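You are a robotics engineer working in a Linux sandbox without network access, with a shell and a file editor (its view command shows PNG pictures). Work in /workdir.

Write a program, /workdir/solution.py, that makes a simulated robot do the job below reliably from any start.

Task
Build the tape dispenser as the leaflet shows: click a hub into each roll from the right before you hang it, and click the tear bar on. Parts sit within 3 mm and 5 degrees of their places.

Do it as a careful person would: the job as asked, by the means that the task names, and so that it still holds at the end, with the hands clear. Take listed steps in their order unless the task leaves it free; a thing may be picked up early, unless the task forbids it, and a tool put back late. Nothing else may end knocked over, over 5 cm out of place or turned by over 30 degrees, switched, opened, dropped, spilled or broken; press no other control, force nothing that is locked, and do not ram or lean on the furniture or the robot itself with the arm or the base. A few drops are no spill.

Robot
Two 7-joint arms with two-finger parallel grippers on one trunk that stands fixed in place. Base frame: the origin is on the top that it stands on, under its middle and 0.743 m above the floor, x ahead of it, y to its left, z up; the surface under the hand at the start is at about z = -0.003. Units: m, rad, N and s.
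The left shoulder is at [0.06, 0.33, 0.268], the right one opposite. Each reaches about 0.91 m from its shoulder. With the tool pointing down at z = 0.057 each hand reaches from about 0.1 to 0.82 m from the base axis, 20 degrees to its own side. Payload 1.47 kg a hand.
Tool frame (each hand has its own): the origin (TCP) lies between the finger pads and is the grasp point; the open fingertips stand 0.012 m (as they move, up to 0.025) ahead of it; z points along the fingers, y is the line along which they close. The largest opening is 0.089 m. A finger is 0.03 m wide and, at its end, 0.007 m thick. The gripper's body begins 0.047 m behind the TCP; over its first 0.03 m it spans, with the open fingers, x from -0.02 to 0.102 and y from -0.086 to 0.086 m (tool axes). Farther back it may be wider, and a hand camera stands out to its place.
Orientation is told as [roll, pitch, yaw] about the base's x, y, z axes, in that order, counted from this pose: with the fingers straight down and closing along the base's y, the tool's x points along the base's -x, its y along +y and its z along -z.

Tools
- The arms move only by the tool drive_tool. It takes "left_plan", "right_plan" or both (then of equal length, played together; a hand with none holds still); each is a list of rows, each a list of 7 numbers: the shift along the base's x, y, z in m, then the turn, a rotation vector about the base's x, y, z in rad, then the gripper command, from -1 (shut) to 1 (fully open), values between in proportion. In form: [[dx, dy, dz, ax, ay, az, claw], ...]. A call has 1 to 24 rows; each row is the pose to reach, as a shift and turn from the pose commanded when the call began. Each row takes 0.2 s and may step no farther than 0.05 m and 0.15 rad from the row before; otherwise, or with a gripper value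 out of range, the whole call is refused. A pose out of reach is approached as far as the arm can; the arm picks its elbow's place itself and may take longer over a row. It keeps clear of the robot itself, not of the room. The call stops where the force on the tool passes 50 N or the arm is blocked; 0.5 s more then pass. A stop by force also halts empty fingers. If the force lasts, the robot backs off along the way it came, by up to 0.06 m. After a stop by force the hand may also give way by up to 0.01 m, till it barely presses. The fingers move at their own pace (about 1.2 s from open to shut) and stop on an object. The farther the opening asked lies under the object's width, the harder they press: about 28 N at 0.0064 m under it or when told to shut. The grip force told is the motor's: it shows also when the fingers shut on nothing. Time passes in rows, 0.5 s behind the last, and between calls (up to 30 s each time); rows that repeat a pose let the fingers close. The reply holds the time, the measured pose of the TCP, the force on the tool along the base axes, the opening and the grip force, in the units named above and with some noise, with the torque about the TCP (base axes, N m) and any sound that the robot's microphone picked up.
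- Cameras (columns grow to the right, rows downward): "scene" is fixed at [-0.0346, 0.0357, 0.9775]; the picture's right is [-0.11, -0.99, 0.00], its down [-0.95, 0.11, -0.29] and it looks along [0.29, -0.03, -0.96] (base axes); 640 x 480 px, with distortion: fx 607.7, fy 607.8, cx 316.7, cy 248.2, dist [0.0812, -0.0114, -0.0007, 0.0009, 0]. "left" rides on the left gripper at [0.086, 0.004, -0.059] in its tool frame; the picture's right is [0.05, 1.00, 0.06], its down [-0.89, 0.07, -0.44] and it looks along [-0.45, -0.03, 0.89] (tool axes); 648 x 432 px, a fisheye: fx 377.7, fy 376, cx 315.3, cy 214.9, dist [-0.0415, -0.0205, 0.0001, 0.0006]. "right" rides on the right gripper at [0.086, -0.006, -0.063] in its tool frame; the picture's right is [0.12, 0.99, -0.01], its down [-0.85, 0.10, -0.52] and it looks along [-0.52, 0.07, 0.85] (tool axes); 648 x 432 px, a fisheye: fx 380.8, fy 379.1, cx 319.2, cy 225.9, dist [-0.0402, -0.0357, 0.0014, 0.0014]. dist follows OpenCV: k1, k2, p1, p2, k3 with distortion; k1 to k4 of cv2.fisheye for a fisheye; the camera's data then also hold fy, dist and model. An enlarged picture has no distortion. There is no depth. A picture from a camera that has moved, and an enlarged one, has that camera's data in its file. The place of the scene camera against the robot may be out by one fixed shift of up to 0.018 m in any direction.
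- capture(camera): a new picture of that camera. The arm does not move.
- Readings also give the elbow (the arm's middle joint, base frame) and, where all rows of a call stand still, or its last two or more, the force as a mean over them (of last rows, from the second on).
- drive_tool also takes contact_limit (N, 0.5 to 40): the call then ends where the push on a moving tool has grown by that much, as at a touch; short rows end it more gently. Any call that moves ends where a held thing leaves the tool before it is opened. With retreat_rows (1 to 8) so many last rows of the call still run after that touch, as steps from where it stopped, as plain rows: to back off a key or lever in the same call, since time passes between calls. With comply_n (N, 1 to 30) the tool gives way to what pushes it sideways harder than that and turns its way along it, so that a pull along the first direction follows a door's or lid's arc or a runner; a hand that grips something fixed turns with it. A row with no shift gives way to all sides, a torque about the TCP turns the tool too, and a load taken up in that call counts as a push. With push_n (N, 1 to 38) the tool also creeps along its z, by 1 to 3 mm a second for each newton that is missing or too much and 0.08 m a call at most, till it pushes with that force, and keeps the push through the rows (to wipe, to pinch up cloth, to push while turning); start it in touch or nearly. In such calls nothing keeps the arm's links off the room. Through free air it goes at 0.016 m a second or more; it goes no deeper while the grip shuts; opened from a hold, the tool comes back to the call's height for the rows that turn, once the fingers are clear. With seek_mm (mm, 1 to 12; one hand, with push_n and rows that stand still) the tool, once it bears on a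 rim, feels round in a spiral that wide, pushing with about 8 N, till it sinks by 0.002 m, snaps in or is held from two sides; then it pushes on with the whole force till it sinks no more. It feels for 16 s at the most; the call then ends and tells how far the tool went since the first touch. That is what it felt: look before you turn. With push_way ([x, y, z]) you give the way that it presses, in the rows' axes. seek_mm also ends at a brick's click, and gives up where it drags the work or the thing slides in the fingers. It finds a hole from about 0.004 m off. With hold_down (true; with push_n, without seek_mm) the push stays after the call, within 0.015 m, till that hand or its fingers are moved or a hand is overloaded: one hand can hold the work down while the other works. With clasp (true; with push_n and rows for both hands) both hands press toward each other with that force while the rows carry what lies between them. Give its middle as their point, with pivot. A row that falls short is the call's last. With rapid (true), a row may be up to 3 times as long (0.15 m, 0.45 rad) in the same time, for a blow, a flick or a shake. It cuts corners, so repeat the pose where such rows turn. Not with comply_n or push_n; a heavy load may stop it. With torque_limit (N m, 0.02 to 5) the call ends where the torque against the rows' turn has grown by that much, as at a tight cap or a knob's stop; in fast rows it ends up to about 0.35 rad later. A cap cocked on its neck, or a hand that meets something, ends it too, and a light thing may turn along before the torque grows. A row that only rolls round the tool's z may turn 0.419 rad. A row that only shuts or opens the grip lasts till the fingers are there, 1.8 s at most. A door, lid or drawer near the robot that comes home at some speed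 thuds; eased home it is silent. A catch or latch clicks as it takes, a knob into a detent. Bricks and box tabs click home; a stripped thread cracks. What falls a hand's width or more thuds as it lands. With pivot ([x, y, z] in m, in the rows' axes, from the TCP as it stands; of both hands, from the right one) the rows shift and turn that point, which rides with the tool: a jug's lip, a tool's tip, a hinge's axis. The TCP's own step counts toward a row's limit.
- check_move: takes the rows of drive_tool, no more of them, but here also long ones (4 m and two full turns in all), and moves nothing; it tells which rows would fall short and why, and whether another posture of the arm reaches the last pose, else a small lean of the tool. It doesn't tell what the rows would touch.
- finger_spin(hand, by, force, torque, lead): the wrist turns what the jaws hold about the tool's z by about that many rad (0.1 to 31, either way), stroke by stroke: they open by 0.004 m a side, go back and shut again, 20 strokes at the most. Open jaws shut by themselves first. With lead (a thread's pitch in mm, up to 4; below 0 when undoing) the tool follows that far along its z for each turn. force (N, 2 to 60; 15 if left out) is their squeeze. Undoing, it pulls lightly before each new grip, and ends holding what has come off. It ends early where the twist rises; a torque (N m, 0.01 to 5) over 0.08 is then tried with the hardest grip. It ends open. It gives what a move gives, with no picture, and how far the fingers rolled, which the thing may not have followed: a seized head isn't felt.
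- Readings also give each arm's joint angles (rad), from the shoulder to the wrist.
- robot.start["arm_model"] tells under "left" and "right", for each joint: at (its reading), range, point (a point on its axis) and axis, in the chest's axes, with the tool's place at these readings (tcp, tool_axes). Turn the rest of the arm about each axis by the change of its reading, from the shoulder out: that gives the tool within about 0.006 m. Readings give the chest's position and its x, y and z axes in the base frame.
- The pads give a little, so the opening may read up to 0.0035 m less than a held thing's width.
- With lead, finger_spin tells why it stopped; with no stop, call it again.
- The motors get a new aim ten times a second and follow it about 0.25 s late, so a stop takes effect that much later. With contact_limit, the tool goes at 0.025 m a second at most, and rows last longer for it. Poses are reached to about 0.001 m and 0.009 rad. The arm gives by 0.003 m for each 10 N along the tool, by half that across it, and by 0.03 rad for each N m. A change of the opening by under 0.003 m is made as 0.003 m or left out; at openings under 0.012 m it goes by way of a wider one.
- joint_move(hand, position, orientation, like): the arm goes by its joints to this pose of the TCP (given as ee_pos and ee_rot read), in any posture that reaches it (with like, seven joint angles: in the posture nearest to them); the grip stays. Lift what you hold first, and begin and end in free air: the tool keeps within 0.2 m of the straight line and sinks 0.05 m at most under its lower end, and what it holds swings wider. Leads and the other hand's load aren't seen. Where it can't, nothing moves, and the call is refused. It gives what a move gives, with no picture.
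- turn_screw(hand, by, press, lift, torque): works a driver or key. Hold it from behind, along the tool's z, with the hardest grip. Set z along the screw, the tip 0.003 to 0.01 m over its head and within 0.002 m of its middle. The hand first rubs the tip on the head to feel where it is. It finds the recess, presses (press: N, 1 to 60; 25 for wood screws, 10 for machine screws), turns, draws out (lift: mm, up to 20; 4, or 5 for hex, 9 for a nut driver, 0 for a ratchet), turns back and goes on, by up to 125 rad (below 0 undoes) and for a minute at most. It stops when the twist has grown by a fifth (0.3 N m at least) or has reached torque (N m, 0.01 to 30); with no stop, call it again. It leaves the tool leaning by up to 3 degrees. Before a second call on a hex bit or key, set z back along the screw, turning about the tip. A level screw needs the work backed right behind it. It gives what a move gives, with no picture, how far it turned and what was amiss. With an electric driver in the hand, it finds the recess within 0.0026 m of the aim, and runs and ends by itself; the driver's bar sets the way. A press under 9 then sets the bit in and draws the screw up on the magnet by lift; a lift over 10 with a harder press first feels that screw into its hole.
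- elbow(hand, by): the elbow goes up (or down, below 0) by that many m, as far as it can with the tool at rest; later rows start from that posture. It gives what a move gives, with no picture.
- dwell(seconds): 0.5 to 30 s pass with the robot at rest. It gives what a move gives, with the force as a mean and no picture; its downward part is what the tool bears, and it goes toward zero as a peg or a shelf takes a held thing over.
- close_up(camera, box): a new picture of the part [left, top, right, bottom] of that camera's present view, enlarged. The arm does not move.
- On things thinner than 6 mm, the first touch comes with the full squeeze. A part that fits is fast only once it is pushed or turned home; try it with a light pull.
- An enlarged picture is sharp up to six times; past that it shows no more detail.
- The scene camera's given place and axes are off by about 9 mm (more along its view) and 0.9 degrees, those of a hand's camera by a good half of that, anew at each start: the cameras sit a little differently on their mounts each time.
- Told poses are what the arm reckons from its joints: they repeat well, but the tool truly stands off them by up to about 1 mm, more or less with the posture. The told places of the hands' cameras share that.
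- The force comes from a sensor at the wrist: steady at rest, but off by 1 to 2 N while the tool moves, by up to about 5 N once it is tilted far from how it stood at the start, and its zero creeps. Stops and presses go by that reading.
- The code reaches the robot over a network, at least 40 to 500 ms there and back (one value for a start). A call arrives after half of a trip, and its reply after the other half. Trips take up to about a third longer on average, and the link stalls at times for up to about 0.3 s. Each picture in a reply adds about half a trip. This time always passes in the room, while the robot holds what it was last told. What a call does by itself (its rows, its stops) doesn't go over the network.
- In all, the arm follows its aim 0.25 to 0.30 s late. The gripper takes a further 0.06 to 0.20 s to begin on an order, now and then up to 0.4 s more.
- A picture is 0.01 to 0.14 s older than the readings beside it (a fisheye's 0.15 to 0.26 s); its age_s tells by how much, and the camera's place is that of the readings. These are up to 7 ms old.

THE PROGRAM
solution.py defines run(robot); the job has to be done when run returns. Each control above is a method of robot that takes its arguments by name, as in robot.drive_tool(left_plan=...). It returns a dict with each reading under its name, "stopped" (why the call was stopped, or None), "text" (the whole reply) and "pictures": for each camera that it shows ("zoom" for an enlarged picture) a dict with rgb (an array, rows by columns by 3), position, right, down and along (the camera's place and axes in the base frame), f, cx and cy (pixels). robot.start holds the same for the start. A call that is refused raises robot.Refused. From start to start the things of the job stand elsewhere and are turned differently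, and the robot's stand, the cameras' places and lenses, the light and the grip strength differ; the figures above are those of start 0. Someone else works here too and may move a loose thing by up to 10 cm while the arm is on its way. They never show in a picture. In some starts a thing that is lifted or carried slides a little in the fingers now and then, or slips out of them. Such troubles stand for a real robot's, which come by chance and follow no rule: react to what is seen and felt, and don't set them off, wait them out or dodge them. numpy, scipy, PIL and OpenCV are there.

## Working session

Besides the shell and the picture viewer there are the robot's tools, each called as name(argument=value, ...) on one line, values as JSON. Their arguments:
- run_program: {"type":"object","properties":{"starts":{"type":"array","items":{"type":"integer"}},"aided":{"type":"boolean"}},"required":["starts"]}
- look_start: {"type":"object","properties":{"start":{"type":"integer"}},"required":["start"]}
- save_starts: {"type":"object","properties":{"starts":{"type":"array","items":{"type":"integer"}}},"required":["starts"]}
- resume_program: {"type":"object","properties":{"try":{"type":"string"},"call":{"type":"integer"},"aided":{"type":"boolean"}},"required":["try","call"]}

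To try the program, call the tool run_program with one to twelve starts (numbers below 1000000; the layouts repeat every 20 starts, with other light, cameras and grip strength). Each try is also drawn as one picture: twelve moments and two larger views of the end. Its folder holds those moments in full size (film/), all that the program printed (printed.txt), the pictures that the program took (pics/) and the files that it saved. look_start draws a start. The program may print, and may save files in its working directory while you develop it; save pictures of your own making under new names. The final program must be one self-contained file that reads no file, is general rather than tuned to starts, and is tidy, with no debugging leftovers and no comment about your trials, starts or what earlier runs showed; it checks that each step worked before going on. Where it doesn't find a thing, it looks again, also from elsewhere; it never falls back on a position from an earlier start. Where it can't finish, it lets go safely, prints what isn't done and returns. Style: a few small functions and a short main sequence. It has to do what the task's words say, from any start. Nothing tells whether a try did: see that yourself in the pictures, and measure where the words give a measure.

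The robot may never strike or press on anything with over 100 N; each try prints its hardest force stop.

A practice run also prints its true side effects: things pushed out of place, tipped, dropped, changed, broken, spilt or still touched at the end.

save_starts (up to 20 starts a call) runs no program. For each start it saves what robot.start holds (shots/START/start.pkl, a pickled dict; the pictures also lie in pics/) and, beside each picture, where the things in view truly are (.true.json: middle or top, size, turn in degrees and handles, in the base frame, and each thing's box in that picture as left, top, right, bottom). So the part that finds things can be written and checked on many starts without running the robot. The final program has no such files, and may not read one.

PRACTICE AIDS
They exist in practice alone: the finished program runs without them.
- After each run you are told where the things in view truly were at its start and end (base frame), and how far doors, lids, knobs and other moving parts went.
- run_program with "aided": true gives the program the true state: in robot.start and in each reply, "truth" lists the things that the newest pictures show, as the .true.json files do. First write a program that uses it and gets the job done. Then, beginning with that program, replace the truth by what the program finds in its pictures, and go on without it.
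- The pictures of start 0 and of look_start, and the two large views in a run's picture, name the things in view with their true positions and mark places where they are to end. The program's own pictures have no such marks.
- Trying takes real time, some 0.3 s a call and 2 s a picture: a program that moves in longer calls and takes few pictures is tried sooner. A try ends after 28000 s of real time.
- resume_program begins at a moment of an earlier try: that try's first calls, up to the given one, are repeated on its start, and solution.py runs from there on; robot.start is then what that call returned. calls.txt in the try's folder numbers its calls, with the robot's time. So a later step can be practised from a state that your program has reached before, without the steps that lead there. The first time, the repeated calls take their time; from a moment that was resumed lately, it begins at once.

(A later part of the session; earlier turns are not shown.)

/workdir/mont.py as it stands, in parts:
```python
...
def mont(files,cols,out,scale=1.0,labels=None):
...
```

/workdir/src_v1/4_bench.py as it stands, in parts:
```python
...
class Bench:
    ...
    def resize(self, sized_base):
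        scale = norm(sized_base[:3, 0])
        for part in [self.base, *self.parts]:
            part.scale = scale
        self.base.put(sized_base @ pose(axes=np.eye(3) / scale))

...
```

View /workdir/runs/050_start407/film.png

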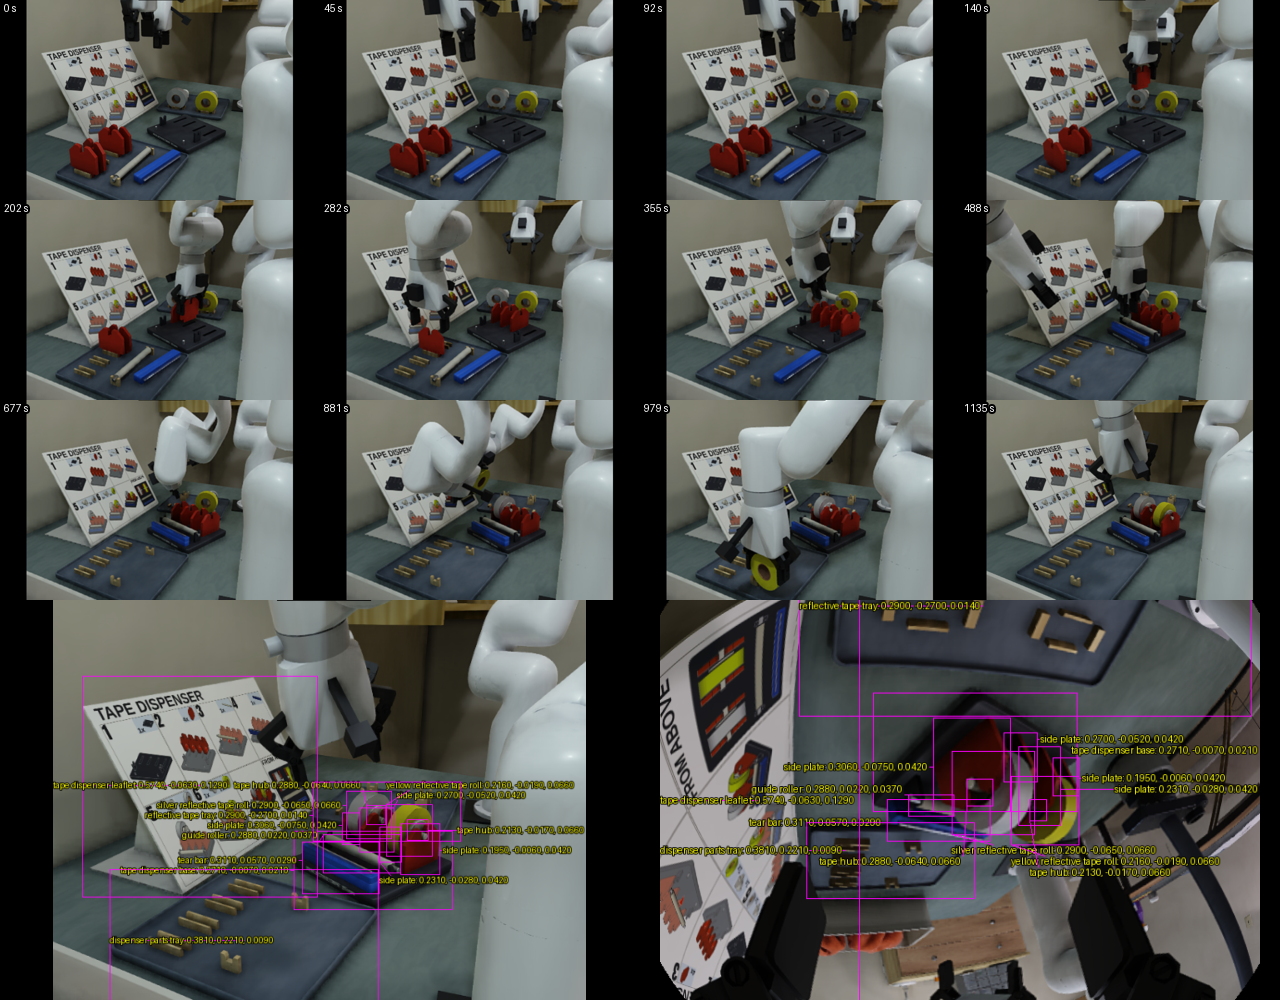

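run_program(starts=[602,603,604,606,607,608,609,612,613,618])

```text
start 602: the program ran to its end; ended at 887 s after 399 calls; force stops 0; side effects: none; picture: runs/051_start602/film.png
truly, at the start (base frame, m): tape dispenser base middle [0.31, -0.039, 0.024], turned 101.0 degrees; side plate middle [0.4, 0.265, 0.043], turned 89.0 degrees; side plate middle [0.399, 0.215, 0.043], turned 89.0 degrees; side plate middle [0.402, 0.184, 0.043], turned 100.0 degrees; side plate middle [0.403, 0.133, 0.043], turned 74.0 degrees; guide roller middle [0.308, 0.192, 0.022], turned -1.0 degrees; silver reflective tape roll middle [0.361, -0.255, 0.046], turned 174.0 degrees; yellow reflective tape roll middle [0.245, -0.243, 0.046], turned 174.0 degrees; tear bar middle [0.257, 0.159, 0.015], turned 82.0 degrees; tape hub middle [0.348, -0.36, 0.033], turned 174.0 degrees; tape hub middle [0.233, -0.347, 0.033], turned 174.0 degrees; tape dispenser leaflet middle [0.56, -0.086, 0.132], turned -93.0 degrees; reflective tape tray middle [0.296, -0.304, 0.018], turned -96.0 degrees; dispenser parts tray middle [0.333, 0.191, 0.013], turned -91.0 degrees
truly, at the end (base frame, m): tape dispenser base middle [0.31, -0.039, 0.024], turned 101.0 degrees; side plate middle [0.277, -0.068, 0.044], turned -79.0 degrees; side plate middle [0.268, -0.025, 0.044], turned 101.0 degrees; side plate middle [0.261, 0.016, 0.044], turned 101.0 degrees; side plate middle [0.285, -0.11, 0.044], turned 101.0 degrees; guide roller middle [0.342, -0.033, 0.04], turned -169.0 degrees; silver reflective tape roll middle [0.281, -0.091, 0.068], turned -169.0 degrees; yellow reflective tape roll middle [0.265, -0.007, 0.068], turned -169.0 degrees; tear bar middle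 [0.382, -0.025, 0.032], turned 101.0 degrees; tape hub middle [0.281, -0.089, 0.068], turned 11.0 degrees; tape hub middle [0.264, -0.004, 0.068], turned 11.0 degrees; reflective tape tray middle [0.296, -0.303, 0.018], turned -96.0 degrees; dispenser parts tray middle [0.333, 0.191, 0.013], turned -91.0 degrees; tape dispenser leaflet middle [0.56, -0.086, 0.132], turned -93.0 degrees; small orange t-shirt middle [0.331, 0.529, 0.035], its own corners (two of the hem, then the upper outer ends) [[0.248, 0.52, 0.006], [0.317, 0.533, 0.005], [0.369, 0.422, 0.004], [0.28, 0.607, 0.004]], the middle of its top edge [0.406, 0.497, 0.008], 20% lying open; ironing tub middle [0.415, 0.511, 0.037], turned -94.0 degrees
The tape dispenser is built.

start 603: the program ran to its end; ended at 1350 s after 635 calls; force stops 0; side effects: none; picture: runs/051_start603/film.png
truly, at the start (base frame, m): tape dispenser base middle [0.252, 0.049, 0.015], turned -84.0 degrees; side plate middle [0.498, 0.304, 0.033], turned 71.0 degrees; side plate middle [0.479, 0.281, 0.033], turned 59.0 degrees; side plate middle [0.468, 0.215, 0.033], turned 71.0 degrees; side plate middle [0.453, 0.171, 0.033], turned 71.0 degrees; guide roller middle [0.395, 0.265, 0.013], turned 161.0 degrees; silver reflective tape roll middle [0.334, -0.187, 0.036], turned 173.0 degrees; yellow reflective tape roll middle [0.226, -0.174, 0.036], turned 172.0 degrees; tear bar middle [0.347, 0.292, 0.012], turned 83.0 degrees; tape hub middle [0.322, -0.285, 0.023], turned 173.0 degrees; tape hub middle [0.213, -0.271, 0.023], turned 173.0 degrees; tape dispenser leaflet middle [0.603, 0.008, 0.125], turned -104.0 degrees; dispenser parts tray middle [0.418, 0.257, 0.005], turned -109.0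 degrees; reflective tape tray middle [0.273, -0.231, 0.009], turned -97.0 degrees; small orange t-shirt middle [0.457, 0.578, 0.028], its own corners (two of the hem, then the upper outer ends) [[0.373, 0.585, -0.001], [0.444, 0.585, -0.002], [0.474, 0.466, -0.003], [0.42, 0.664, -0.003]], the middle of its top edge [0.524, 0.533, 0.001], 20% lying open; ironing tub middle [0.535, 0.545, 0.031], turned -105.0 degrees
truly, at the end (base frame, m): tape dispenser base middle [0.252, 0.049, 0.015], turned -84.0 degrees; side plate middle [0.29, 0.033, 0.034], turned -84.0 degrees; side plate middle [0.282, 0.113, 0.034], turned 96.0 degrees; side plate middle [0.294, -0.007, 0.034], turned 96.0 degrees; side plate middle [0.286, 0.074, 0.034], turned -84.0 degrees; guide roller middle [0.222, 0.047, 0.03], turned 6.0 degrees; silver reflective tape roll middle [0.283, 0.095, 0.056], turned 6.0 degrees; yellow reflective tape roll middle [0.292, 0.015, 0.056], turned 6.0 degrees; tear bar middle [0.184, 0.043, 0.023], turned 96.0 degrees; tape hub middle [0.284, 0.093, 0.056], turned -174.0 degrees; tape hub middle [0.292, 0.012, 0.056], turned 6.0 degrees; reflective tape tray middle [0.273, -0.229, 0.009], turned -97.0 degrees; dispenser parts tray middle [0.418, 0.257, 0.005], turned -109.0 degrees; tape dispenser leaflet middle [0.605, 0.007, 0.125], turned -104.0 degrees; small orange t-shirt middle [0.457, 0.578, 0.028], its own corners (two of the hem, then the upper outer ends) [[0.373, 0.585, -0.001], [0.444, 0.585, -0.002], [0.474, 0.466, -0.003], [0.42, 0.664, -0.003]], the middle of its top edge [0.524, 0.533, 0.001], 20% lying open
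Setback: the hub does not click in from this side.
Setback: the hub does not click in from this side.
Setback: the yellow roll is not in the hand as it should be.
The tape dispenser is built.

start 604: the program ran to its end; ended at 858 s after 414 calls; force stops 0; side effects: none; picture: runs/051_start604/film.png
truly, at the start (base frame, m): tape dispenser base middle [0.346, 0.104, 0.017], turned 11.0 degrees; side plate middle [0.318, 0.439, 0.035], turned 99.0 degrees; side plate middle [0.348, 0.398, 0.035], turned 93.0 degrees; side plate middle [0.351, 0.335, 0.035], turned -83.0 degrees; side plate middle [0.358, 0.288, 0.035], turned 98.0 degrees; guide roller middle [0.263, 0.346, 0.015], turned 8.0 degrees; silver reflective tape roll middle [0.412, -0.084, 0.037], turned 10.0 degrees; yellow reflective tape roll middle [0.305, -0.103, 0.037], turned 10.0 degrees; tear bar middle [0.217, 0.347, 0.013], turned 105.0 degrees; tape hub middle [0.43, -0.182, 0.025], turned 10.0 degrees; tape hub middle [0.322, -0.2, 0.025], turned 10.0 degrees; tape dispenser leaflet middle [0.578, 0.122, 0.127], turned -80.0 degrees; reflective tape tray middle [0.368, -0.145, 0.011], turned -80.0 degrees; dispenser parts tray middle [0.287, 0.35, 0.006], turned -82.0 degrees; small orange t-shirt middle [0.334, 0.682, 0.029], its own corners (two of the hem, then the upper outer ends) [[0.307, 0.667, -0.001], [0.335, 0.664, -0.001], [0.415, 0.613, -0.001], [0.299, 0.776, -0.001]], the middle of its top edge [0.37, 0.719, 0.0], 20% lying open; ironing tub middle [0.247, 0.664, 0.031], turned -78.0 degrees
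truly, at the end (base frame, m): tape dispenser base middle [0.346, 0.104, 0.017], turned 11.0 degrees; side plate middle [0.319, 0.135, 0.036], turned -169.0 degrees; side plate middle [0.28, 0.128, 0.036], turned -169.0 degrees; side plate middle [0.399, 0.151, 0.036], turned -169.0 degrees; side plate middle [0.36, 0.143, 0.036], turned 11.0 degrees; guide roller middle [0.352, 0.075, 0.032], turned -79.0 degrees; silver reflective tape roll middle [0.298, 0.131, 0.058], turned -79.0 degrees; yellow reflective tape roll middle [0.377, 0.147, 0.058], turned -79.0 degrees; tear bar middle [0.359, 0.037, 0.025], turned -169.0 degrees; tape hub middle [0.38, 0.148, 0.058], turned 101.0 degrees; tape hub middle [0.3, 0.132, 0.058], turned -79.0 degrees; dispenser parts tray middle [0.287, 0.35, 0.006], turned -82.0 degrees; reflective tape tray middle [0.368, -0.144, 0.011], turned -80.0 degrees; tape dispenser leaflet middle [0.578, 0.122, 0.127], turned -80.0 degrees; small orange t-shirt middle [0.334, 0.682, 0.029], its own corners (two of the hem, then the upper outer ends) [[0.307, 0.667, -0.001], [0.335, 0.664, -0.001], [0.415, 0.613, -0.001], [0.299, 0.776, -0.001]], the middle of its top edge [0.37, 0.719, 0.0], 20% lying open; ironing tub middle [0.247, 0.664, 0.031], turned -78.0 degrees
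The tape dispenser is built.

start 606: the program ran to its end; ended at 862 s after 434 calls; force stops 0; side effects: none; picture: runs/051_start606/film.png
truly, at the start (base frame, m): tape dispenser base middle [0.313, 0.081, 0.019], turned -175.0 degrees; side plate middle [0.327, 0.424, 0.037], turned -88.0 degrees; side plate middle [0.328, 0.377, 0.037], turned 91.0 degrees; side plate middle [0.324, 0.35, 0.037], turned 96.0 degrees; side plate middle [0.331, 0.265, 0.037], turned 93.0 degrees; guide roller middle [0.243, 0.353, 0.017], turned 1.0 degrees; silver reflective tape roll middle [0.343, -0.107, 0.039], turned 7.0 degrees; yellow reflective tape roll middle [0.235, -0.12, 0.039], turned 7.0 degrees; tear bar middle [0.192, 0.347, 0.015], turned 103.0 degrees; tape hub middle [0.356, -0.204, 0.027], turned -173.0 degrees; tape hub middle [0.248, -0.218, 0.027], turned -173.0 degrees; small orange t-shirt middle [0.4, 0.658, 0.032], its own corners (two of the hem, then the upper outer ends) [[0.37, 0.647, 0.002], [0.397, 0.64, 0.002], [0.467, 0.575, 0.002], [0.382, 0.757, 0.002]], the middle of its top edge [0.441, 0.688, 0.003], 20% lying open; tape dispenser leaflet middle [0.546, 0.12, 0.129], turned -88.0 degrees; ironing tub middle [0.311, 0.656, 0.038], turned -88.0 degrees; dispenser parts tray middle [0.267, 0.353, 0.008], turned -89.0 degrees; small orange t-shirt middle [0.227, 0.665, 0.032], its own corners (two of the hem, then the upper outer ends) [[0.145, 0.647, 0.003], [0.212, 0.667, 0.002], [0.276, 0.562, 0.002], [0.167, 0.736, 0.002]], the middle of its top edge [0.304, 0.641, 0.006], 20% lying open
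truly, at the end (base frame, m): tape dispenser base middle [0.313, 0.082, 0.019], turned -175.0 degrees; side plate middle [0.337, 0.048, 0.038], turned -175.0 degrees; side plate middle [0.296, 0.044, 0.038], turned -175.0 degrees; side plate middle [0.257, 0.041, 0.038], turned -176.0 degrees; side plate middle [0.376, 0.052, 0.038], turned -175.0 degrees; guide roller middle [0.312, 0.111, 0.034], turned 95.0 degrees; silver reflective tape roll middle [0.359, 0.05, 0.06], turned 95.0 degrees; yellow reflective tape roll middle [0.279, 0.043, 0.06], turned 95.0 degrees; tear bar middle [0.307, 0.149, 0.027], turned 5.0 degrees; tape hub middle [0.357, 0.05, 0.06], turned -85.0 degrees; tape hub middle [0.277, 0.043, 0.06], turned -86.0 degrees; reflective tape tray middle [0.296, -0.165, 0.013], turned -83.0 degrees; dispenser parts tray middle [0.267, 0.353, 0.008], turned -89.0 degrees; tape dispenser leaflet middle [0.546, 0.12, 0.129], turned -88.0 degrees; small orange t-shirt middle [0.4, 0.658, 0.032], its own corners (two of the hem, then the upper outer ends) [[0.37, 0.647, 0.002], [0.397, 0.64, 0.002], [0.467, 0.575, 0.002], [0.382, 0.757, 0.002]], the middle of its top edge [0.441, 0.688, 0.003], 20% lying open; ironing tub middle [0.311, 0.656, 0.038], turned -88.0 degrees
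The tape dispenser is built.

start 607: the program ran to its end; ended at 940 s after 472 calls; force stops 0; side effects: none; picture: runs/051_start607/film.png
truly, at the start (base frame, m): tape dispenser base middle [0.271, -0.006, 0.021], turned 148.0 degrees; side plate middle [0.462, 0.283, 0.041], turned 78.0 degrees; side plate middle [0.45, 0.256, 0.041], turned 66.0 degrees; side plate middle [0.441, 0.183, 0.041], turned 78.0 degrees; side plate middle [0.429, 0.16, 0.041], turned 75.0 degrees; guide roller middle [0.356, 0.227, 0.019], turned 168.0 degrees; silver reflective tape roll middle [0.354, -0.219, 0.043], turned -5.0 degrees; yellow reflective tape roll middle [0.235, -0.209, 0.043], turned -5.0 degrees; tear bar middle [0.293, 0.211, 0.011], turned -113.0 degrees; tape hub middle [0.345, -0.327, 0.03], turned -5.0 degrees; tape hub middle [0.227, -0.317, 0.03], turned 175.0 degrees; dispenser parts tray middle [0.381, 0.221, 0.009], turned -102.0 degrees; tape dispenser leaflet middle [0.574, -0.063, 0.129], turned -100.0 degrees; reflective tape tray middle [0.29, -0.27, 0.014], turned -95.0 degrees; small orange t-shirt middle [0.592, 0.508, 0.031], its own corners (two of the hem, then the upper outer ends) [[0.561, 0.505, 0.002], [0.585, 0.491, 0.001], [0.638, 0.411, 0.001], [0.599, 0.608, 0.002]], the middle of its top edge [0.64, 0.527, 0.002], 20% lying open; ironing tub middle [0.506, 0.527, 0.038], turned -102.0 degrees
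truly, at the end (base frame, m): tape dispenser base middle [0.271, -0.006, 0.021], turned 148.0 degrees; side plate middle [0.231, -0.028, 0.042], turned 148.0 degrees; side plate middle [0.195, -0.005, 0.042], turned 148.0 degrees; side plate middle [0.27, -0.052, 0.042], turned 148.0 degrees; side plate middle [0.307, -0.075, 0.042], turned 148.0 degrees; guide roller middle [0.289, 0.022, 0.037], turned -122.0 degrees; silver reflective tape roll middle [0.29, -0.065, 0.066], turned 58.0 degrees; yellow reflective tape roll middle [0.215, -0.019, 0.066], turned 58.0 degrees; tear bar middle [0.311, 0.057, 0.029], turned -32.0 degrees; tape hub middle [0.288, -0.064, 0.066], turned 58.0 degrees; tape hub middle [0.213, -0.017, 0.066], turned -122.0 degrees; dispenser parts tray middle [0.381, 0.221, 0.009], turned -102.0 degrees; reflective tape tray middle [0.291, -0.271, 0.014], turned -95.0 degrees; tape dispenser leaflet middle [0.574, -0.063, 0.129], turned -100.0 degrees; ironing tub middle [0.506, 0.527, 0.038], turned -102.0 degrees; small orange t-shirt middle [0.426, 0.556, 0.031], its own corners (two of the hem, then the upper outer ends) [[0.342, 0.558, 0.003], [0.412, 0.562, 0.002], [0.449, 0.445, 0.001], [0.385, 0.64, 0.001]], the middle of its top edge [0.496, 0.514, 0.005], 20% lying open
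Setback: the silver roll has slid in the fingers.
The tape dispenser is built.

start 608: the program ran to its end; ended at 765 s after 398 calls; force stops 0; side effects: none; picture: runs/051_start608/film.png
truly, at the start (base frame, m): tape dispenser base middle [0.337, -0.045, 0.024], turned 114.0 degrees; side plate middle [0.446, 0.288, 0.046], turned 81.0 degrees; side plate middle [0.417, 0.215, 0.046], turned 91.0 degrees; side plate middle [0.43, 0.181, 0.046], turned 82.0 degrees; side plate middle [0.422, 0.128, 0.046], turned 81.0 degrees; guide roller middle [0.337, 0.223, 0.022], turned -9.0 degrees; silver reflective tape roll middle [0.371, -0.254, 0.048], turned 171.0 degrees; yellow reflective tape roll middle [0.247, -0.234, 0.048], turned 171.0 degrees; tear bar middle [0.282, 0.238, 0.021], turned -90.0 degrees; tape hub middle [0.352, -0.366, 0.034], turned 171.0 degrees; tape hub middle [0.228, -0.346, 0.034], turned 171.0 degrees; dispenser parts tray middle [0.365, 0.218, 0.013], turned -99.0 degrees; tape dispenser leaflet middle [0.58, -0.157, 0.131], turned -96.0 degrees; reflective tape tray middle [0.299, -0.303, 0.018], turned -99.0 degrees; small orange t-shirt middle [0.548, 0.512, 0.034], its own corners (two of the hem, then the upper outer ends) [[0.518, 0.507, 0.004], [0.543, 0.495, 0.004], [0.601, 0.419, 0.004], [0.548, 0.613, 0.004]], the middle of its top edge [0.595, 0.535, 0.005], 20% lying open
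truly, at the end (base frame, m): tape dispenser base middle [0.337, -0.046, 0.024], turned 114.0 degrees; side plate middle [0.328, -0.126, 0.047], turned 114.0 degrees; side plate middle [0.31, -0.084, 0.047], turned 114.0 degrees; side plate middle [0.29, -0.041, 0.047], turned 114.0 degrees; side plate middle [0.272, 0.001, 0.047], turned 114.0 degrees; guide roller middle [0.369, -0.032, 0.042], turned 24.0 degrees; silver reflective tape roll middle [0.321, -0.108, 0.072], turned -156.0 degrees; yellow reflective tape roll middle [0.282, -0.023, 0.072], turned 25.0 degrees; tear bar middle [0.409, -0.013, 0.034], turned 114.0 degrees; tape hub middle [0.319, -0.105, 0.072], turned 24.0 degrees; tape hub middle [0.281, -0.02, 0.072], turned -155.0 degrees; reflective tape tray middle [0.299, -0.303, 0.018], turned -99.0 degrees; dispenser parts tray middle [0.364, 0.218, 0.013], turned -99.0 degrees; tape dispenser leaflet middle [0.58, -0.157, 0.131], turned -96.0 degrees; small orange t-shirt middle [0.379, 0.548, 0.034], its own corners (two of the hem, then the upper outer ends) [[0.295, 0.544, 0.005], [0.365, 0.553, 0.004], [0.41, 0.439, 0.004], [0.332, 0.629, 0.004]], the middle of its top edge [0.452, 0.511, 0.008], 20% lying open; ironing tub middle [0.461, 0.525, 0.04], turned -98.0 degrees
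The tape dispenser is built.

start 609: the program ran to its end; ended at 1114 s after 458 calls; force stops 0; side effects: none; picture: runs/051_start609/film.png
truly, at the start (base frame, m): tape dispenser base middle [0.193, 0.109, 0.015], turned -149.0 degrees; side plate middle [0.493, 0.305, 0.034], turned 60.0 degrees; side plate middle [0.469, 0.241, 0.034], turned 61.0 degrees; side plate middle [0.444, 0.221, 0.034], turned 60.0 degrees; side plate middle [0.42, 0.179, 0.034], turned 60.0 degrees; guide roller middle [0.381, 0.286, 0.013], turned 150.0 degrees; silver reflective tape roll middle [0.227, -0.133, 0.036], turned -31.0 degrees; yellow reflective tape roll middle [0.13, -0.074, 0.036], turned -31.0 degrees; tear bar middle [0.339, 0.314, 0.011], turned -133.0 degrees; tape hub middle [0.175, -0.22, 0.023], turned -31.0 degrees; tape hub middle [0.079, -0.16, 0.023], turned -31.0 degrees; tape dispenser leaflet middle [0.532, -0.022, 0.124], turned -121.0 degrees; dispenser parts tray middle [0.402, 0.274, 0.004], turned -120.0 degrees; reflective tape tray middle [0.151, -0.15, 0.009], turned -121.0 degrees
truly, at the end (base frame, m): tape dispenser base middle [0.193, 0.109, 0.015], turned -149.0 degrees; side plate middle [0.266, 0.11, 0.035], turned 32.0 degrees; side plate middle [0.195, 0.067, 0.035], turned -149.0 degrees; side plate middle [0.16, 0.045, 0.035], turned -149.0 degrees; side plate middle [0.231, 0.089, 0.035], turned 32.0 degrees; guide roller middle [0.177, 0.135, 0.03], turned -59.0 degrees; silver reflective tape roll middle [0.251, 0.101, 0.057], turned 122.0 degrees; yellow reflective tape roll middle [0.18, 0.057, 0.057], turned 121.0 degrees; tear bar middle [0.156, 0.17, 0.023], turned 31.0 degrees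; tape hub middle [0.178, 0.056, 0.057], turned 122.0 degrees; tape hub middle [0.249, 0.1, 0.057], turned -58.0 degrees; dispenser parts tray middle [0.402, 0.274, 0.004], turned -120.0 degrees; reflective tape tray middle [0.15, -0.15, 0.009], turned -121.0 degrees; tape dispenser leaflet middle [0.532, -0.022, 0.124], turned -121.0 degrees; small orange t-shirt middle [0.545, 0.588, 0.027], its own corners (two of the hem, then the upper outer ends) [[0.466, 0.616, -0.002], [0.534, 0.598, -0.003], [0.532, 0.475, -0.004], [0.532, 0.68, -0.004]], the middle of its top edge [0.598, 0.526, 0.0], 20% lying open
The tape dispenser is built.

start 612: the program ran to its end; ended at 1062 s after 552 calls; force stops 0; side effects: none; picture: runs/051_start612/film.png
truly, at the start (base frame, m): tape dispenser base middle [0.372, -0.022, 0.019], turned 2.0 degrees; side plate middle [0.372, 0.319, 0.04], turned 99.0 degrees; side plate middle [0.38, 0.266, 0.04], turned 99.0 degrees; side plate middle [0.391, 0.232, 0.04], turned 104.0 degrees; side plate middle [0.4, 0.19, 0.04], turned 103.0 degrees; guide roller middle [0.302, 0.224, 0.013], turned -178.0 degrees; silver reflective tape roll middle [0.448, -0.204, 0.043], turned -171.0 degrees; yellow reflective tape roll middle [0.327, -0.224, 0.043], turned -172.0 degrees; tear bar middle [0.223, 0.228, 0.01], turned -70.0 degrees; tape hub middle [0.466, -0.315, 0.029], turned -171.0 degrees; tape hub middle [0.344, -0.335, 0.029], turned -171.0 degrees; reflective tape tray middle [0.396, -0.272, 0.013], turned -81.0 degrees; tape dispenser leaflet middle [0.614, -0.014, 0.127], turned -81.0 degrees; dispenser parts tray middle [0.315, 0.23, 0.008], turned -81.0 degrees
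truly, at the end (base frame, m): tape dispenser base middle [0.372, -0.022, 0.019], turned 2.0 degrees; side plate middle [0.348, 0.018, 0.041], turned -178.0 degrees; side plate middle [0.394, 0.019, 0.041], turned 3.0 degrees; side plate middle [0.44, 0.021, 0.041], turned 2.0 degrees; side plate middle [0.303, 0.016, 0.041], turned 2.0 degrees; guide roller middle [0.374, -0.056, 0.036], turned 92.0 degrees; silver reflective tape roll middle [0.323, 0.017, 0.066], turned -88.0 degrees; yellow reflective tape roll middle [0.415, 0.02, 0.066], turned -87.0 degrees; tear bar middle [0.375, -0.099, 0.029], turned 2.0 degrees; tape hub middle [0.326, 0.017, 0.066], turned -88.0 degrees; tape hub middle [0.418, 0.021, 0.066], turned -88.0 degrees; dispenser parts tray middle [0.315, 0.23, 0.008], turned -81.0 degrees; reflective tape tray middle [0.396, -0.272, 0.013], turned -81.0 degrees; tape dispenser leaflet middle [0.614, -0.014, 0.127], turned -81.0 degrees
Setback: the yellow roll has slid in the fingers.
Setback: the yellow roll has slid in the fingers.
Setback: the hub does not click in from this side.
The tape dispenser is built.

start 613: the program ran to its end; ended at 1211 s after 643 calls; force stops 0; side effects: none; picture: runs/051_start613/film.png
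truly, at the start (base frame, m): tape dispenser base middle [0.335, -0.002, 0.023], turned -95.0 degrees; side plate middle [0.485, 0.307, 0.043], turned 69.0 degrees; side plate middle [0.47, 0.239, 0.043], turned 85.0 degrees; side plate middle [0.45, 0.214, 0.043], turned 69.0 degrees; side plate middle [0.432, 0.167, 0.043], turned 69.0 degrees; guide roller middle [0.374, 0.269, 0.021], turned 159.0 degrees; silver reflective tape roll middle [0.389, -0.207, 0.045], turned 168.0 degrees; yellow reflective tape roll middle [0.275, -0.184, 0.045], turned 168.0 degrees; tear bar middle [0.324, 0.293, 0.02], turned -104.0 degrees; tape hub middle [0.367, -0.31, 0.032], turned -12.0 degrees; tape hub middle [0.253, -0.286, 0.032], turned -12.0 degrees; tape dispenser leaflet middle [0.605, -0.067, 0.132], turned -102.0 degrees; reflective tape tray middle [0.32, -0.249, 0.017], turned -102.0 degrees; dispenser parts tray middle [0.398, 0.26, 0.012], turned -111.0 degrees
truly, at the end (base frame, m): tape dispenser base middle [0.335, -0.002, 0.023], turned -95.0 degrees; side plate middle [0.367, -0.069, 0.044], turned -96.0 degrees; side plate middle [0.372, -0.027, 0.044], turned 84.0 degrees; side plate middle [0.375, 0.017, 0.044], turned 85.0 degrees; side plate middle [0.378, 0.058, 0.044], turned -95.0 degrees; guide roller middle [0.303, 0.001, 0.039], turned -5.0 degrees; silver reflective tape roll middle [0.377, 0.04, 0.067], turned -6.0 degrees; yellow reflective tape roll middle [0.147, -0.089, 0.039], turned -109.0 degrees; tear bar middle [0.263, 0.005, 0.032], turned -95.0 degrees; tape hub middle [0.377, 0.038, 0.067], turned 175.0 degrees; tape hub middle [0.252, -0.292, 0.038], turned -89.0 degrees; reflective tape tray middle [0.32, -0.249,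 0.017], turned -102.0 degrees; dispenser parts tray middle [0.398, 0.26, 0.012], turned -111.0 degrees; tape dispenser leaflet middle [0.605, -0.067, 0.132], turned -102.0 degrees
Setback: the yellow roll has slid in the fingers.
Setback: the hub does not click in from this side.
Setback: the yellow roll has slid in the fingers.
Setback: no hand gets there.
Setback: no hand gets there.
Setback: no hand gets there.
Setback: no hand gets there.
Setback: no hand gets there.
Setback: no hand gets there.
Setback: no hand gets there.
Setback: no hand gets there.
Setback: no hand gets there.
Not done: hub of the yellow roll, yellow roll

start 618: the program ran to its end; ended at 1152 s after 496 calls; force stops 0; side effects: none; picture: runs/051_start618/film.png
truly, at the start (base frame, m): tape dispenser base middle [0.304, -0.052, 0.018], turned -81.0 degrees; side plate middle [0.346, 0.326, 0.039], turned -83.0 degrees; side plate middle [0.362, 0.23, 0.039], turned 92.0 degrees; side plate middle [0.37, 0.196, 0.039], turned -80.0 degrees; side plate middle [0.378, 0.166, 0.039], turned 103.0 degrees; guide roller middle [0.269, 0.204, 0.016], turned -169.0 degrees; silver reflective tape roll middle [0.408, -0.241, 0.042], turned -177.0 degrees; yellow reflective tape roll middle [0.284, -0.248, 0.042], turned -177.0 degrees; tear bar middle [0.209, 0.195, 0.014], turned 103.0 degrees; tape hub middle [0.414, -0.354, 0.028], turned -177.0 degrees; tape hub middle [0.289, -0.361, 0.028], turned -177.0 degrees; reflective tape tray middle [0.348, -0.304, 0.012], turned -87.0 degrees; tape dispenser leaflet middle [0.585, 0.001, 0.125], turned -86.0 degrees; dispenser parts tray middle [0.296, 0.209, 0.006], turned -79.0 degrees
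truly, at the end (base frame, m): tape dispenser base middle [0.304, -0.052, 0.018], turned -81.0 degrees; side plate middle [0.348, -0.07, 0.04], turned -82.0 degrees; side plate middle [0.341, -0.023, 0.04], turned -81.0 degrees; side plate middle [0.355, -0.114, 0.04], turned -81.0 degrees; side plate middle [0.334, 0.022, 0.04], turned 99.0 degrees; guide roller middle [0.27, -0.058, 0.035], turned -171.0 degrees; silver reflective tape roll middle [0.338, 0.002, 0.065], turned 9.0 degrees; yellow reflective tape roll middle [0.351, -0.09, 0.065], turned 8.0 degrees; tear bar middle [0.226, -0.064, 0.028], turned 98.0 degrees; tape hub middle [0.338, -0.001, 0.065], turned 9.0 degrees; tape hub middle [0.351, -0.093, 0.065], turned 8.0 degrees; dispenser parts tray middle [0.296, 0.209, 0.006], turned -79.0 degrees; reflective tape tray middle [0.348, -0.305, 0.012], turned -87.0 degrees; tape dispenser leaflet middle [0.585, 0.001, 0.125], turned -86.0 degrees; small orange t-shirt middle [0.23, 0.529, 0.028], its own corners (two of the hem, then the upper outer ends) [[0.15, 0.505, -0.001], [0.215, 0.531, -0.002], [0.287, 0.431, -0.002], [0.165, 0.596, -0.002]], the middle of its top edge [0.309, 0.511, 0.002], 20% lying open; ironing tub middle [0.315, 0.527, 0.033], turned -84.0 degrees
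Setback: the silver roll has slid in the fingers.
Setback: the yellow roll has slid in the fingers.
The tape dispenser is built.
```

View /workdir/runs/051_start613/film.png

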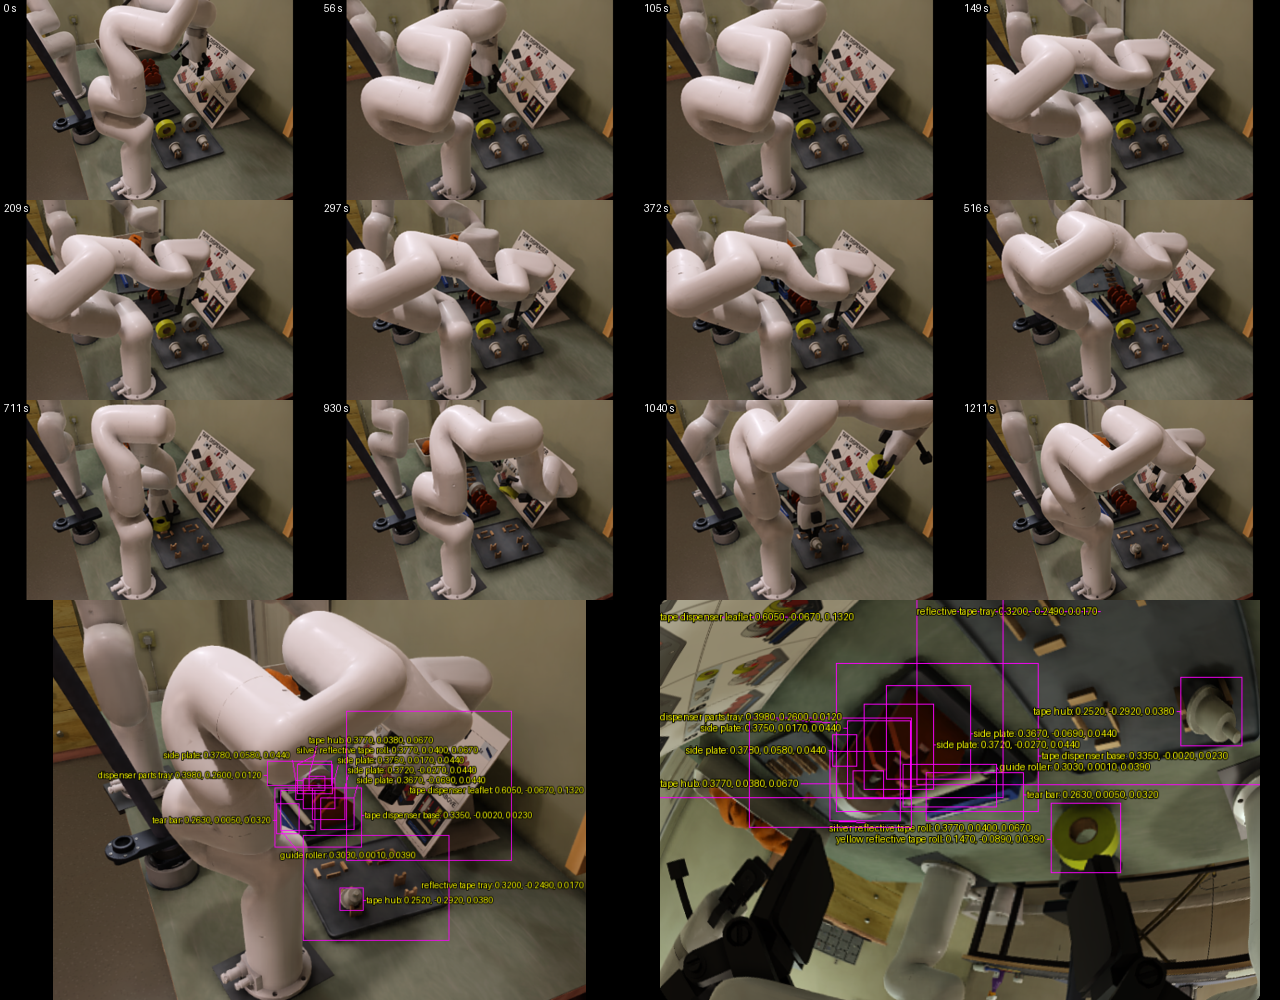

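```bash
cd /workdir && cat src/5_planning.py; ls runs/051_start613/pics/*zoom.png | sed 's#.*/##;s/_zoom.png//' | sort -n | tr '\n' ' '
```

```text
# ---------------------------------------------------------------- planning moves

GAZE = turn(Y * -0.4) @ Z   # in the tool frame: where a camera sees best, past its fingers


def best_of(options):
    """Options are tuples that begin with their cost."""
    return min(options, key=lambda option: option[0], default=(np.inf,))


def cheapest(options):
    return best_of(options)[0]


class Planner(Bench):
    """Chooses poses that suit the arms, and ways to them that keep clear of everything."""

    def __init__(self, robot):
        super().__init__(robot)
        self.tried = []   # poses chosen in the present step
        self.crowded = []   # places where parts have been
        self.parks = {}

    def unease(self, hand, tool, opening=None):
        """The arm's strain, and a cost for nearing the leaflet, the wall or cupboards on it at either side."""
        x, y, z = apply(inv(self.room), np.vstack([hand.shoulder, hand.spine(tool)])).T
        before = excess(-0.23, np.maximum(x, x[0]))   # an arm that stands beside one cannot reach round it
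        cupboards = norm([before, excess(0.59, abs(y)), excess(0.35, z)], axis=0)[1:].min()
        leaflet = self.leaflet.distance(apply(tool, gripper(89).points[::5]))
        return (hand.strain(tool, opening) + overstep(0.09 + 0.02 * hand.bumps, cupboards, 0.012)
                + overstep(abs(y).max(), 0.55, 0.1) + overstep(x.max(), 0.02, 0.02)
                + overstep(x[-1], excess(z[-1], 0.32) - 0.12, 0.04) + overstep(0.02, leaflet, 0.005))

    def clearance(self, tool, opening, *but):
        """How near a gripper, sliding forward to this pose, comes to the table, the trays' rims and the things."""
        body = gripper(round(opening / MM)).points
        if tool[2, 2] > -0.95:
            body = np.vstack([body, body[::2] - 0.025 * Z, body[::2] - 0.05 * Z])
        points = apply(tool, body)
        floor = self.table + np.where(body[:, 2] > -0.03, 0, 0.037)
        return min((points[:, 2] - floor).min(),
                   *(thing.distance(points) - 0.012 * (thing is self.leaflet) for thing in self.known(*but)))

    def cost(self, hand, tool, opening, *but):
        """How awkward it is to work at this pose, and to come down to it."""
        if tool[2, 2] > -0.6 or abs(hand.arm(tool)[2]) > 2.95:
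            return np.inf
        clearance = self.clearance(tool, opening, *but) / MM
        return (max(self.unease(hand, each, opening) for each in (tool, raised(tool, 0.12)))
                + 0.5 * abs(tool[2, 1]) + 0.1 * excess(4, clearance) + 2 * excess(0.5, clearance))

    def aloft(self, hand, tool):
        """The pose over this one at which the hand and its load clear all that is on the table."""
        load = [apply(part.sized(part.local), part.kind.shape.corners) for part in self.carried_by(hand)]
        corners = np.vstack([gripper(round(hand.opening / MM)).corners, *load])
        return raised(tool, excess(self.table + 0.135, apply(tool, corners)[:, 2].min()))

    def way(self, hand, goal):
        """Up, across and down to the goal. The way across bends where a straight one would be awkward."""
        up = self.aloft(hand, hand.aim)
        straight = hand.route([up, self.aloft(hand, goal)], 0.035, 0.12)[len(hand.route([up], 0.035, 0.12)) - 1:]
        shares = np.sin(np.linspace(0, pi, len(straight)))

        def bent(bend):
            return [pose(bend * share) @ tool for share, tool in zip(shares, straight)]

        def cost(bend):
            return 8 * norm(bend) + np.mean([self.unease(hand, tool) for tool in bent(bend)[::2]])

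        bends = span(min(0.12, 0.012 * len(straight), cost(0 * X) / 8), 0.04)
        return [self.aloft(hand, tool) for tool in bent(min(grid(bends, bends, [0]), key=cost))] + [goal]

    def choose(self, options):
        """The best of the options (cost, hand, pose, ...), counting the way there and earlier tries."""
        least, best = 25, None
        for cost, hand, tool, *rest in sorted(options, key=lambda option: option[0])[:60]:
            cost += 0.25 * sum(norm(tool - earlier) < 0.04 for earlier in self.tried) ** 2
            if cost < least - 0.1:
                first, *later = (self.unease(hand, each) for each in self.way(hand, tool))
                cost += excess(max(later), max(first, later[-1], 1))
                if cost < least:
                    least, best = cost, (hand, tool, *rest)
        if best is None:
            raise Setback("no hand gets there")
        note("chose", least, best[0].name, best[1][:3, 3], *lean_and_yaw(best[1]))
        self.tried.append(best[1])
        return best

    def vantage(self, hand, target, penalty=lambda tool: 0, heights=(0.3,)):
        """An easy pose, at one of these heights over the table, from which the hand sees the target."""
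        def facing(x, y, height, yaw):
            upright = pose((x, hand.side * y, self.table + height), turn(Z * yaw) @ DOWN)
            lean = swing(upright[:3, :3] @ GAZE, target - (upright @ hand.mount)[:3, 3])
            return pose(upright[:3, 3], turn(0.8 * lean) @ upright[:3, :3])

        def cost(tool):
            seen = apply(inv(tool), target) - hand.mount[:3, 3]
            return (self.unease(hand, tool) + 2 * norm(seen) + 4 * tool[2, 3] + 0.1 * norm(tool - hand.aim)
                    + 3 * excess(norm(swing(seen, GAZE)), 0.2) + penalty(tool))

        places = grid(span(0.16, 0.05) + 0.34, span(0.36, 0.07) + 0.22, heights, np.arange(8) * pi / 4)
        return self.choose([(cost(tool), hand, tool) for tool in (facing(*place) for place in places)])[1]

    def park(self, hand, work, always=False):
        """Takes a hand to its own side, looking at the base, if it is in the way of the other's work."""
        swept = np.vstack([hand.mate.spine(tool) for tool in hand.mate.route(work, 0.1, 0.6)])

        def intrusion(tool, margin=0.25):
            aside = hand.side * (inv(self.room) @ tool)[1, 3]
            gaps = cdist(hand.spine(tool), swept).min(1)
            return 15 * excess(margin, gaps).sum() + overstep(0.2, gaps.min(), 0.02) + 10 * excess(margin - 0.07, aside)

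        if intrusion(hand.aim, 0.22) or always and norm(hand.aim - self.parks.get(hand, 0)) > 0.05:
            self.parks[hand] = self.vantage(hand, self.base.pose[:3, 3] + 0.04 * Z, intrusion, (0.22, 0.38))
            hand.sweep(self.way(hand, self.parks[hand]))

    def travel(self, hand, goal, then=(), watched=False):
        way = self.way(hand, goal)
        self.park(hand.mate, [*way, *then], watched)
        hand.sweep(way)

    def seatings(self, hand, part, hold, opening, seat):
        """Options for setting a part into a seat, with the tool at the pose hold in the part's frame."""
        if seat is None:
            return [(0,)]
        return [(self.cost(hand, alike @ hold, opening, part), hand, alike @ hold, alike)
                for alike in part.alikes(seat)]

    def prospect(self, hand, part, grip, seat):
        """The cost of all that follows once this hand has the part in this grip."""
        hold = grip.tool(part.scale)
        if grip.then:
            return grip.cost + 2 + cheapest(self.passings(hand.mate, part, grip, hold, seat))
        return grip.cost + cheapest(self.seatings(hand, part, hold, grip.opening(part.scale), seat))

    def takings(self, hand, part, seat=None):
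        """Options for getting a part into this hand, each with the cost of setting it in afterwards."""
        if part.carrier is not None:
            return [(0, part.grip)] * ((part.carrier is hand) != part.grip.passes % 2)
        options, alikes = [], part.alikes()
        for grip in part.kind.grips:
            picker, hold, opening = (hand, hand.mate)[grip.passes % 2], grip.tool(part.scale), grip.opening(part.scale)
            tools = [alike @ hold for alike in alikes if (alike @ hold)[2, 2] < -0.6]
            if tools:
                cost = (self.prospect(picker, part, grip, seat)
                        + 6 * any(self.carried_by(each) for each in (self.hands if grip.then else [picker]))
                        + 4 * excess(-picker.side * (inv(self.room) @ part.pose)[1, 3], 0.05))
                options += [(cost + self.cost(picker, tool, opening, part) + 2.5 * abs(tool[2, 1]),
                             picker, tool, part, grip) for tool in tools]
        return options

    def passings(self, hand, part, grip, hold, seat):
        """Options (cost, grip) for this hand to take over a part from the other's grip, at the pose hold."""
        options, other = [], gripper(round(grip.width * part.scale) + 4)
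        for own in grip.then:
            points = apply(inv(hold) @ own.tool(part.scale), gripper(round(own.opening(part.scale) / MM)).points)
            options.append((0.5 * excess(8, other.distance(points) / MM) + self.prospect(hand, part, own, seat), own))
        return options

    def free_spot(self, part):
        """The tool's pose for setting a held part down clear of all things and of their holders."""
        hand, things = part.carrier, self.known(part, self.leaflet)
        taken = np.array([thing.pose[:2, 3] for thing in things] + self.crowded)
        radii = np.array([thing.kind.shape.radius for thing in things] + [0.04] * len(self.crowded))
        tools = [pose((x, hand.side * y, self.table + 0.03), turn(Z * yaw) @ DOWN)
                 for x, y, yaw in grid(span(0.18, 0.03) + 0.33, span(0.3, 0.03) + 0.15, (1.2, 2.8, 4.4))]
        return min(tools, key=lambda tool: self.cost(hand, tool, WIDE_OPEN, part)
                   + overstep(radii + part.kind.shape.radius, norm(taken - tool[:2, 3], axis=1), 0.02))

    def meet(self, part, other, penalty=lambda place: 0):
        """Holds a part out over the table's middle, with the other tool at this pose in its frame."""
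        hand, own = part.carrier, inv(part.local)
        down, leftward = direction(own[:3, 2] + other[:3, 2]), direction(other[:3, 2] - own[:3, 2]) * hand.side
        level = np.array([np.cross(down, leftward), leftward, -down])

        def cost(place):
            held = self.carried_by(hand) + self.carried_by(hand.mate)
            return penalty(place) + sum(
                max(self.unease(each, tool), self.unease(each, tool @ BACK))
                + 100 * excess(0.008, self.clearance(tool, WIDE_OPEN, *held))
                for each, tool in ((hand, place @ own), (hand.mate, place @ other)))

        places = [pose((x, self.base.pose[1, 3] + y, self.table + 0.21), turn(Z * yaw) @ turn(Y * pitch) @ level)
                  for x, y, pitch, yaw in grid((0.36, 0.3, 0.42), (0, -0.06, 0.06), span(0.85, 0.4), (0, 0.3, -0.3))]
        *_, place = self.choose([(cost(place), hand, place @ own @ BACK, place) for place in places])
        self.travel(hand, place @ own @ BACK)
        hand.mate.sweep(self.way(hand.mate, place @ other @ BACK))
        hand.go(place @ own)
        hand.mate.go(place @ other, step=0.02)

    def rise(self, hand):
        """Lifts a hand clear of the table; on a slant, if the other arm is in its way."""
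        away = direction((hand.aim[:3, 3] - hand.mate.shoulder) * (1, 1, 0))
        for slant, options in ((0, {}), (0.3, {"contact_limit": 8}), (0.7, {"contact_limit": 8})):
            height = (self.aloft(hand, hand.aim) - hand.aim)[2, 3]
            if height > 0.005:
                hand.move(pose(height * (Z + slant * away)) @ hand.aim, **options)

    def withdraw(self):
        """Takes the hands away from each other and up from the table."""
        close = norm((self.left.aim - self.right.aim)[:3, 3]) < 0.16
        for hand in sorted(self.hands, key=lambda hand: len(self.carried_by(hand))):
            if close or hand.aim[2, 3] < 0.12 and not self.carried_by(hand):
                hand.move(hand.aim @ BACK, step=0.02)
        for hand in self.hands:
            self.rise(hand)


003 005 008 014 016 018 021 023 024 026 027 028 029 031 033 034 036 038 042 046 070 071 075 076 085 086 090 093 100 101 105 106 112 113 117 120 129 130 133 134 141 142 148 151 160 161 165 166 175 176 180 183 195 196 200 201 210 211 217 220 227 228 231 232 250 254 266 269 285 286 289 290 321 322 325 326 335 336 342 346 361 365 381 382 386 387 405 407 408 413 416 446 447 466 467 478 480 481 486 490 509 510 513 514 518 519 545 565 566 583 585 586 590 593 620 621 644 645 659 662 663 667 671 672 678 680 681 
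```

```bash
cd /workdir && cat > pm.py <<'E'
import sys,cv2,numpy as np,mont,os
run,cols,size=sys.argv[1],int(sys.argv[2]),int(sys.argv[3]); ns=sys.argv[4:]
if os.path.exists('v/a.png'): os.remove('v/a.png')
ims=[]
for n in ns:
    r,n=(n.split(':') if ':' in n else (run,n))
    im=cv2.imread(f'runs/{r}/pics/{int(n):03d}_zoom.png'); k=size/max(im.shape[:2])
    ims.append(cv2.resize(np.uint8(255*(im/255)**0.7),None,fx=k,fy=k,interpolation=cv2.INTER_AREA))
mont.mont(ims,cols,'v/a.png',labels=ns)
E
python3 pm.py 051_start613 6 290 342 346 381 382 386 387 405 413 416 446 447 466 467 490 509 513 518 545 565 566 590 593 620 621
```

```text
(no output)
```

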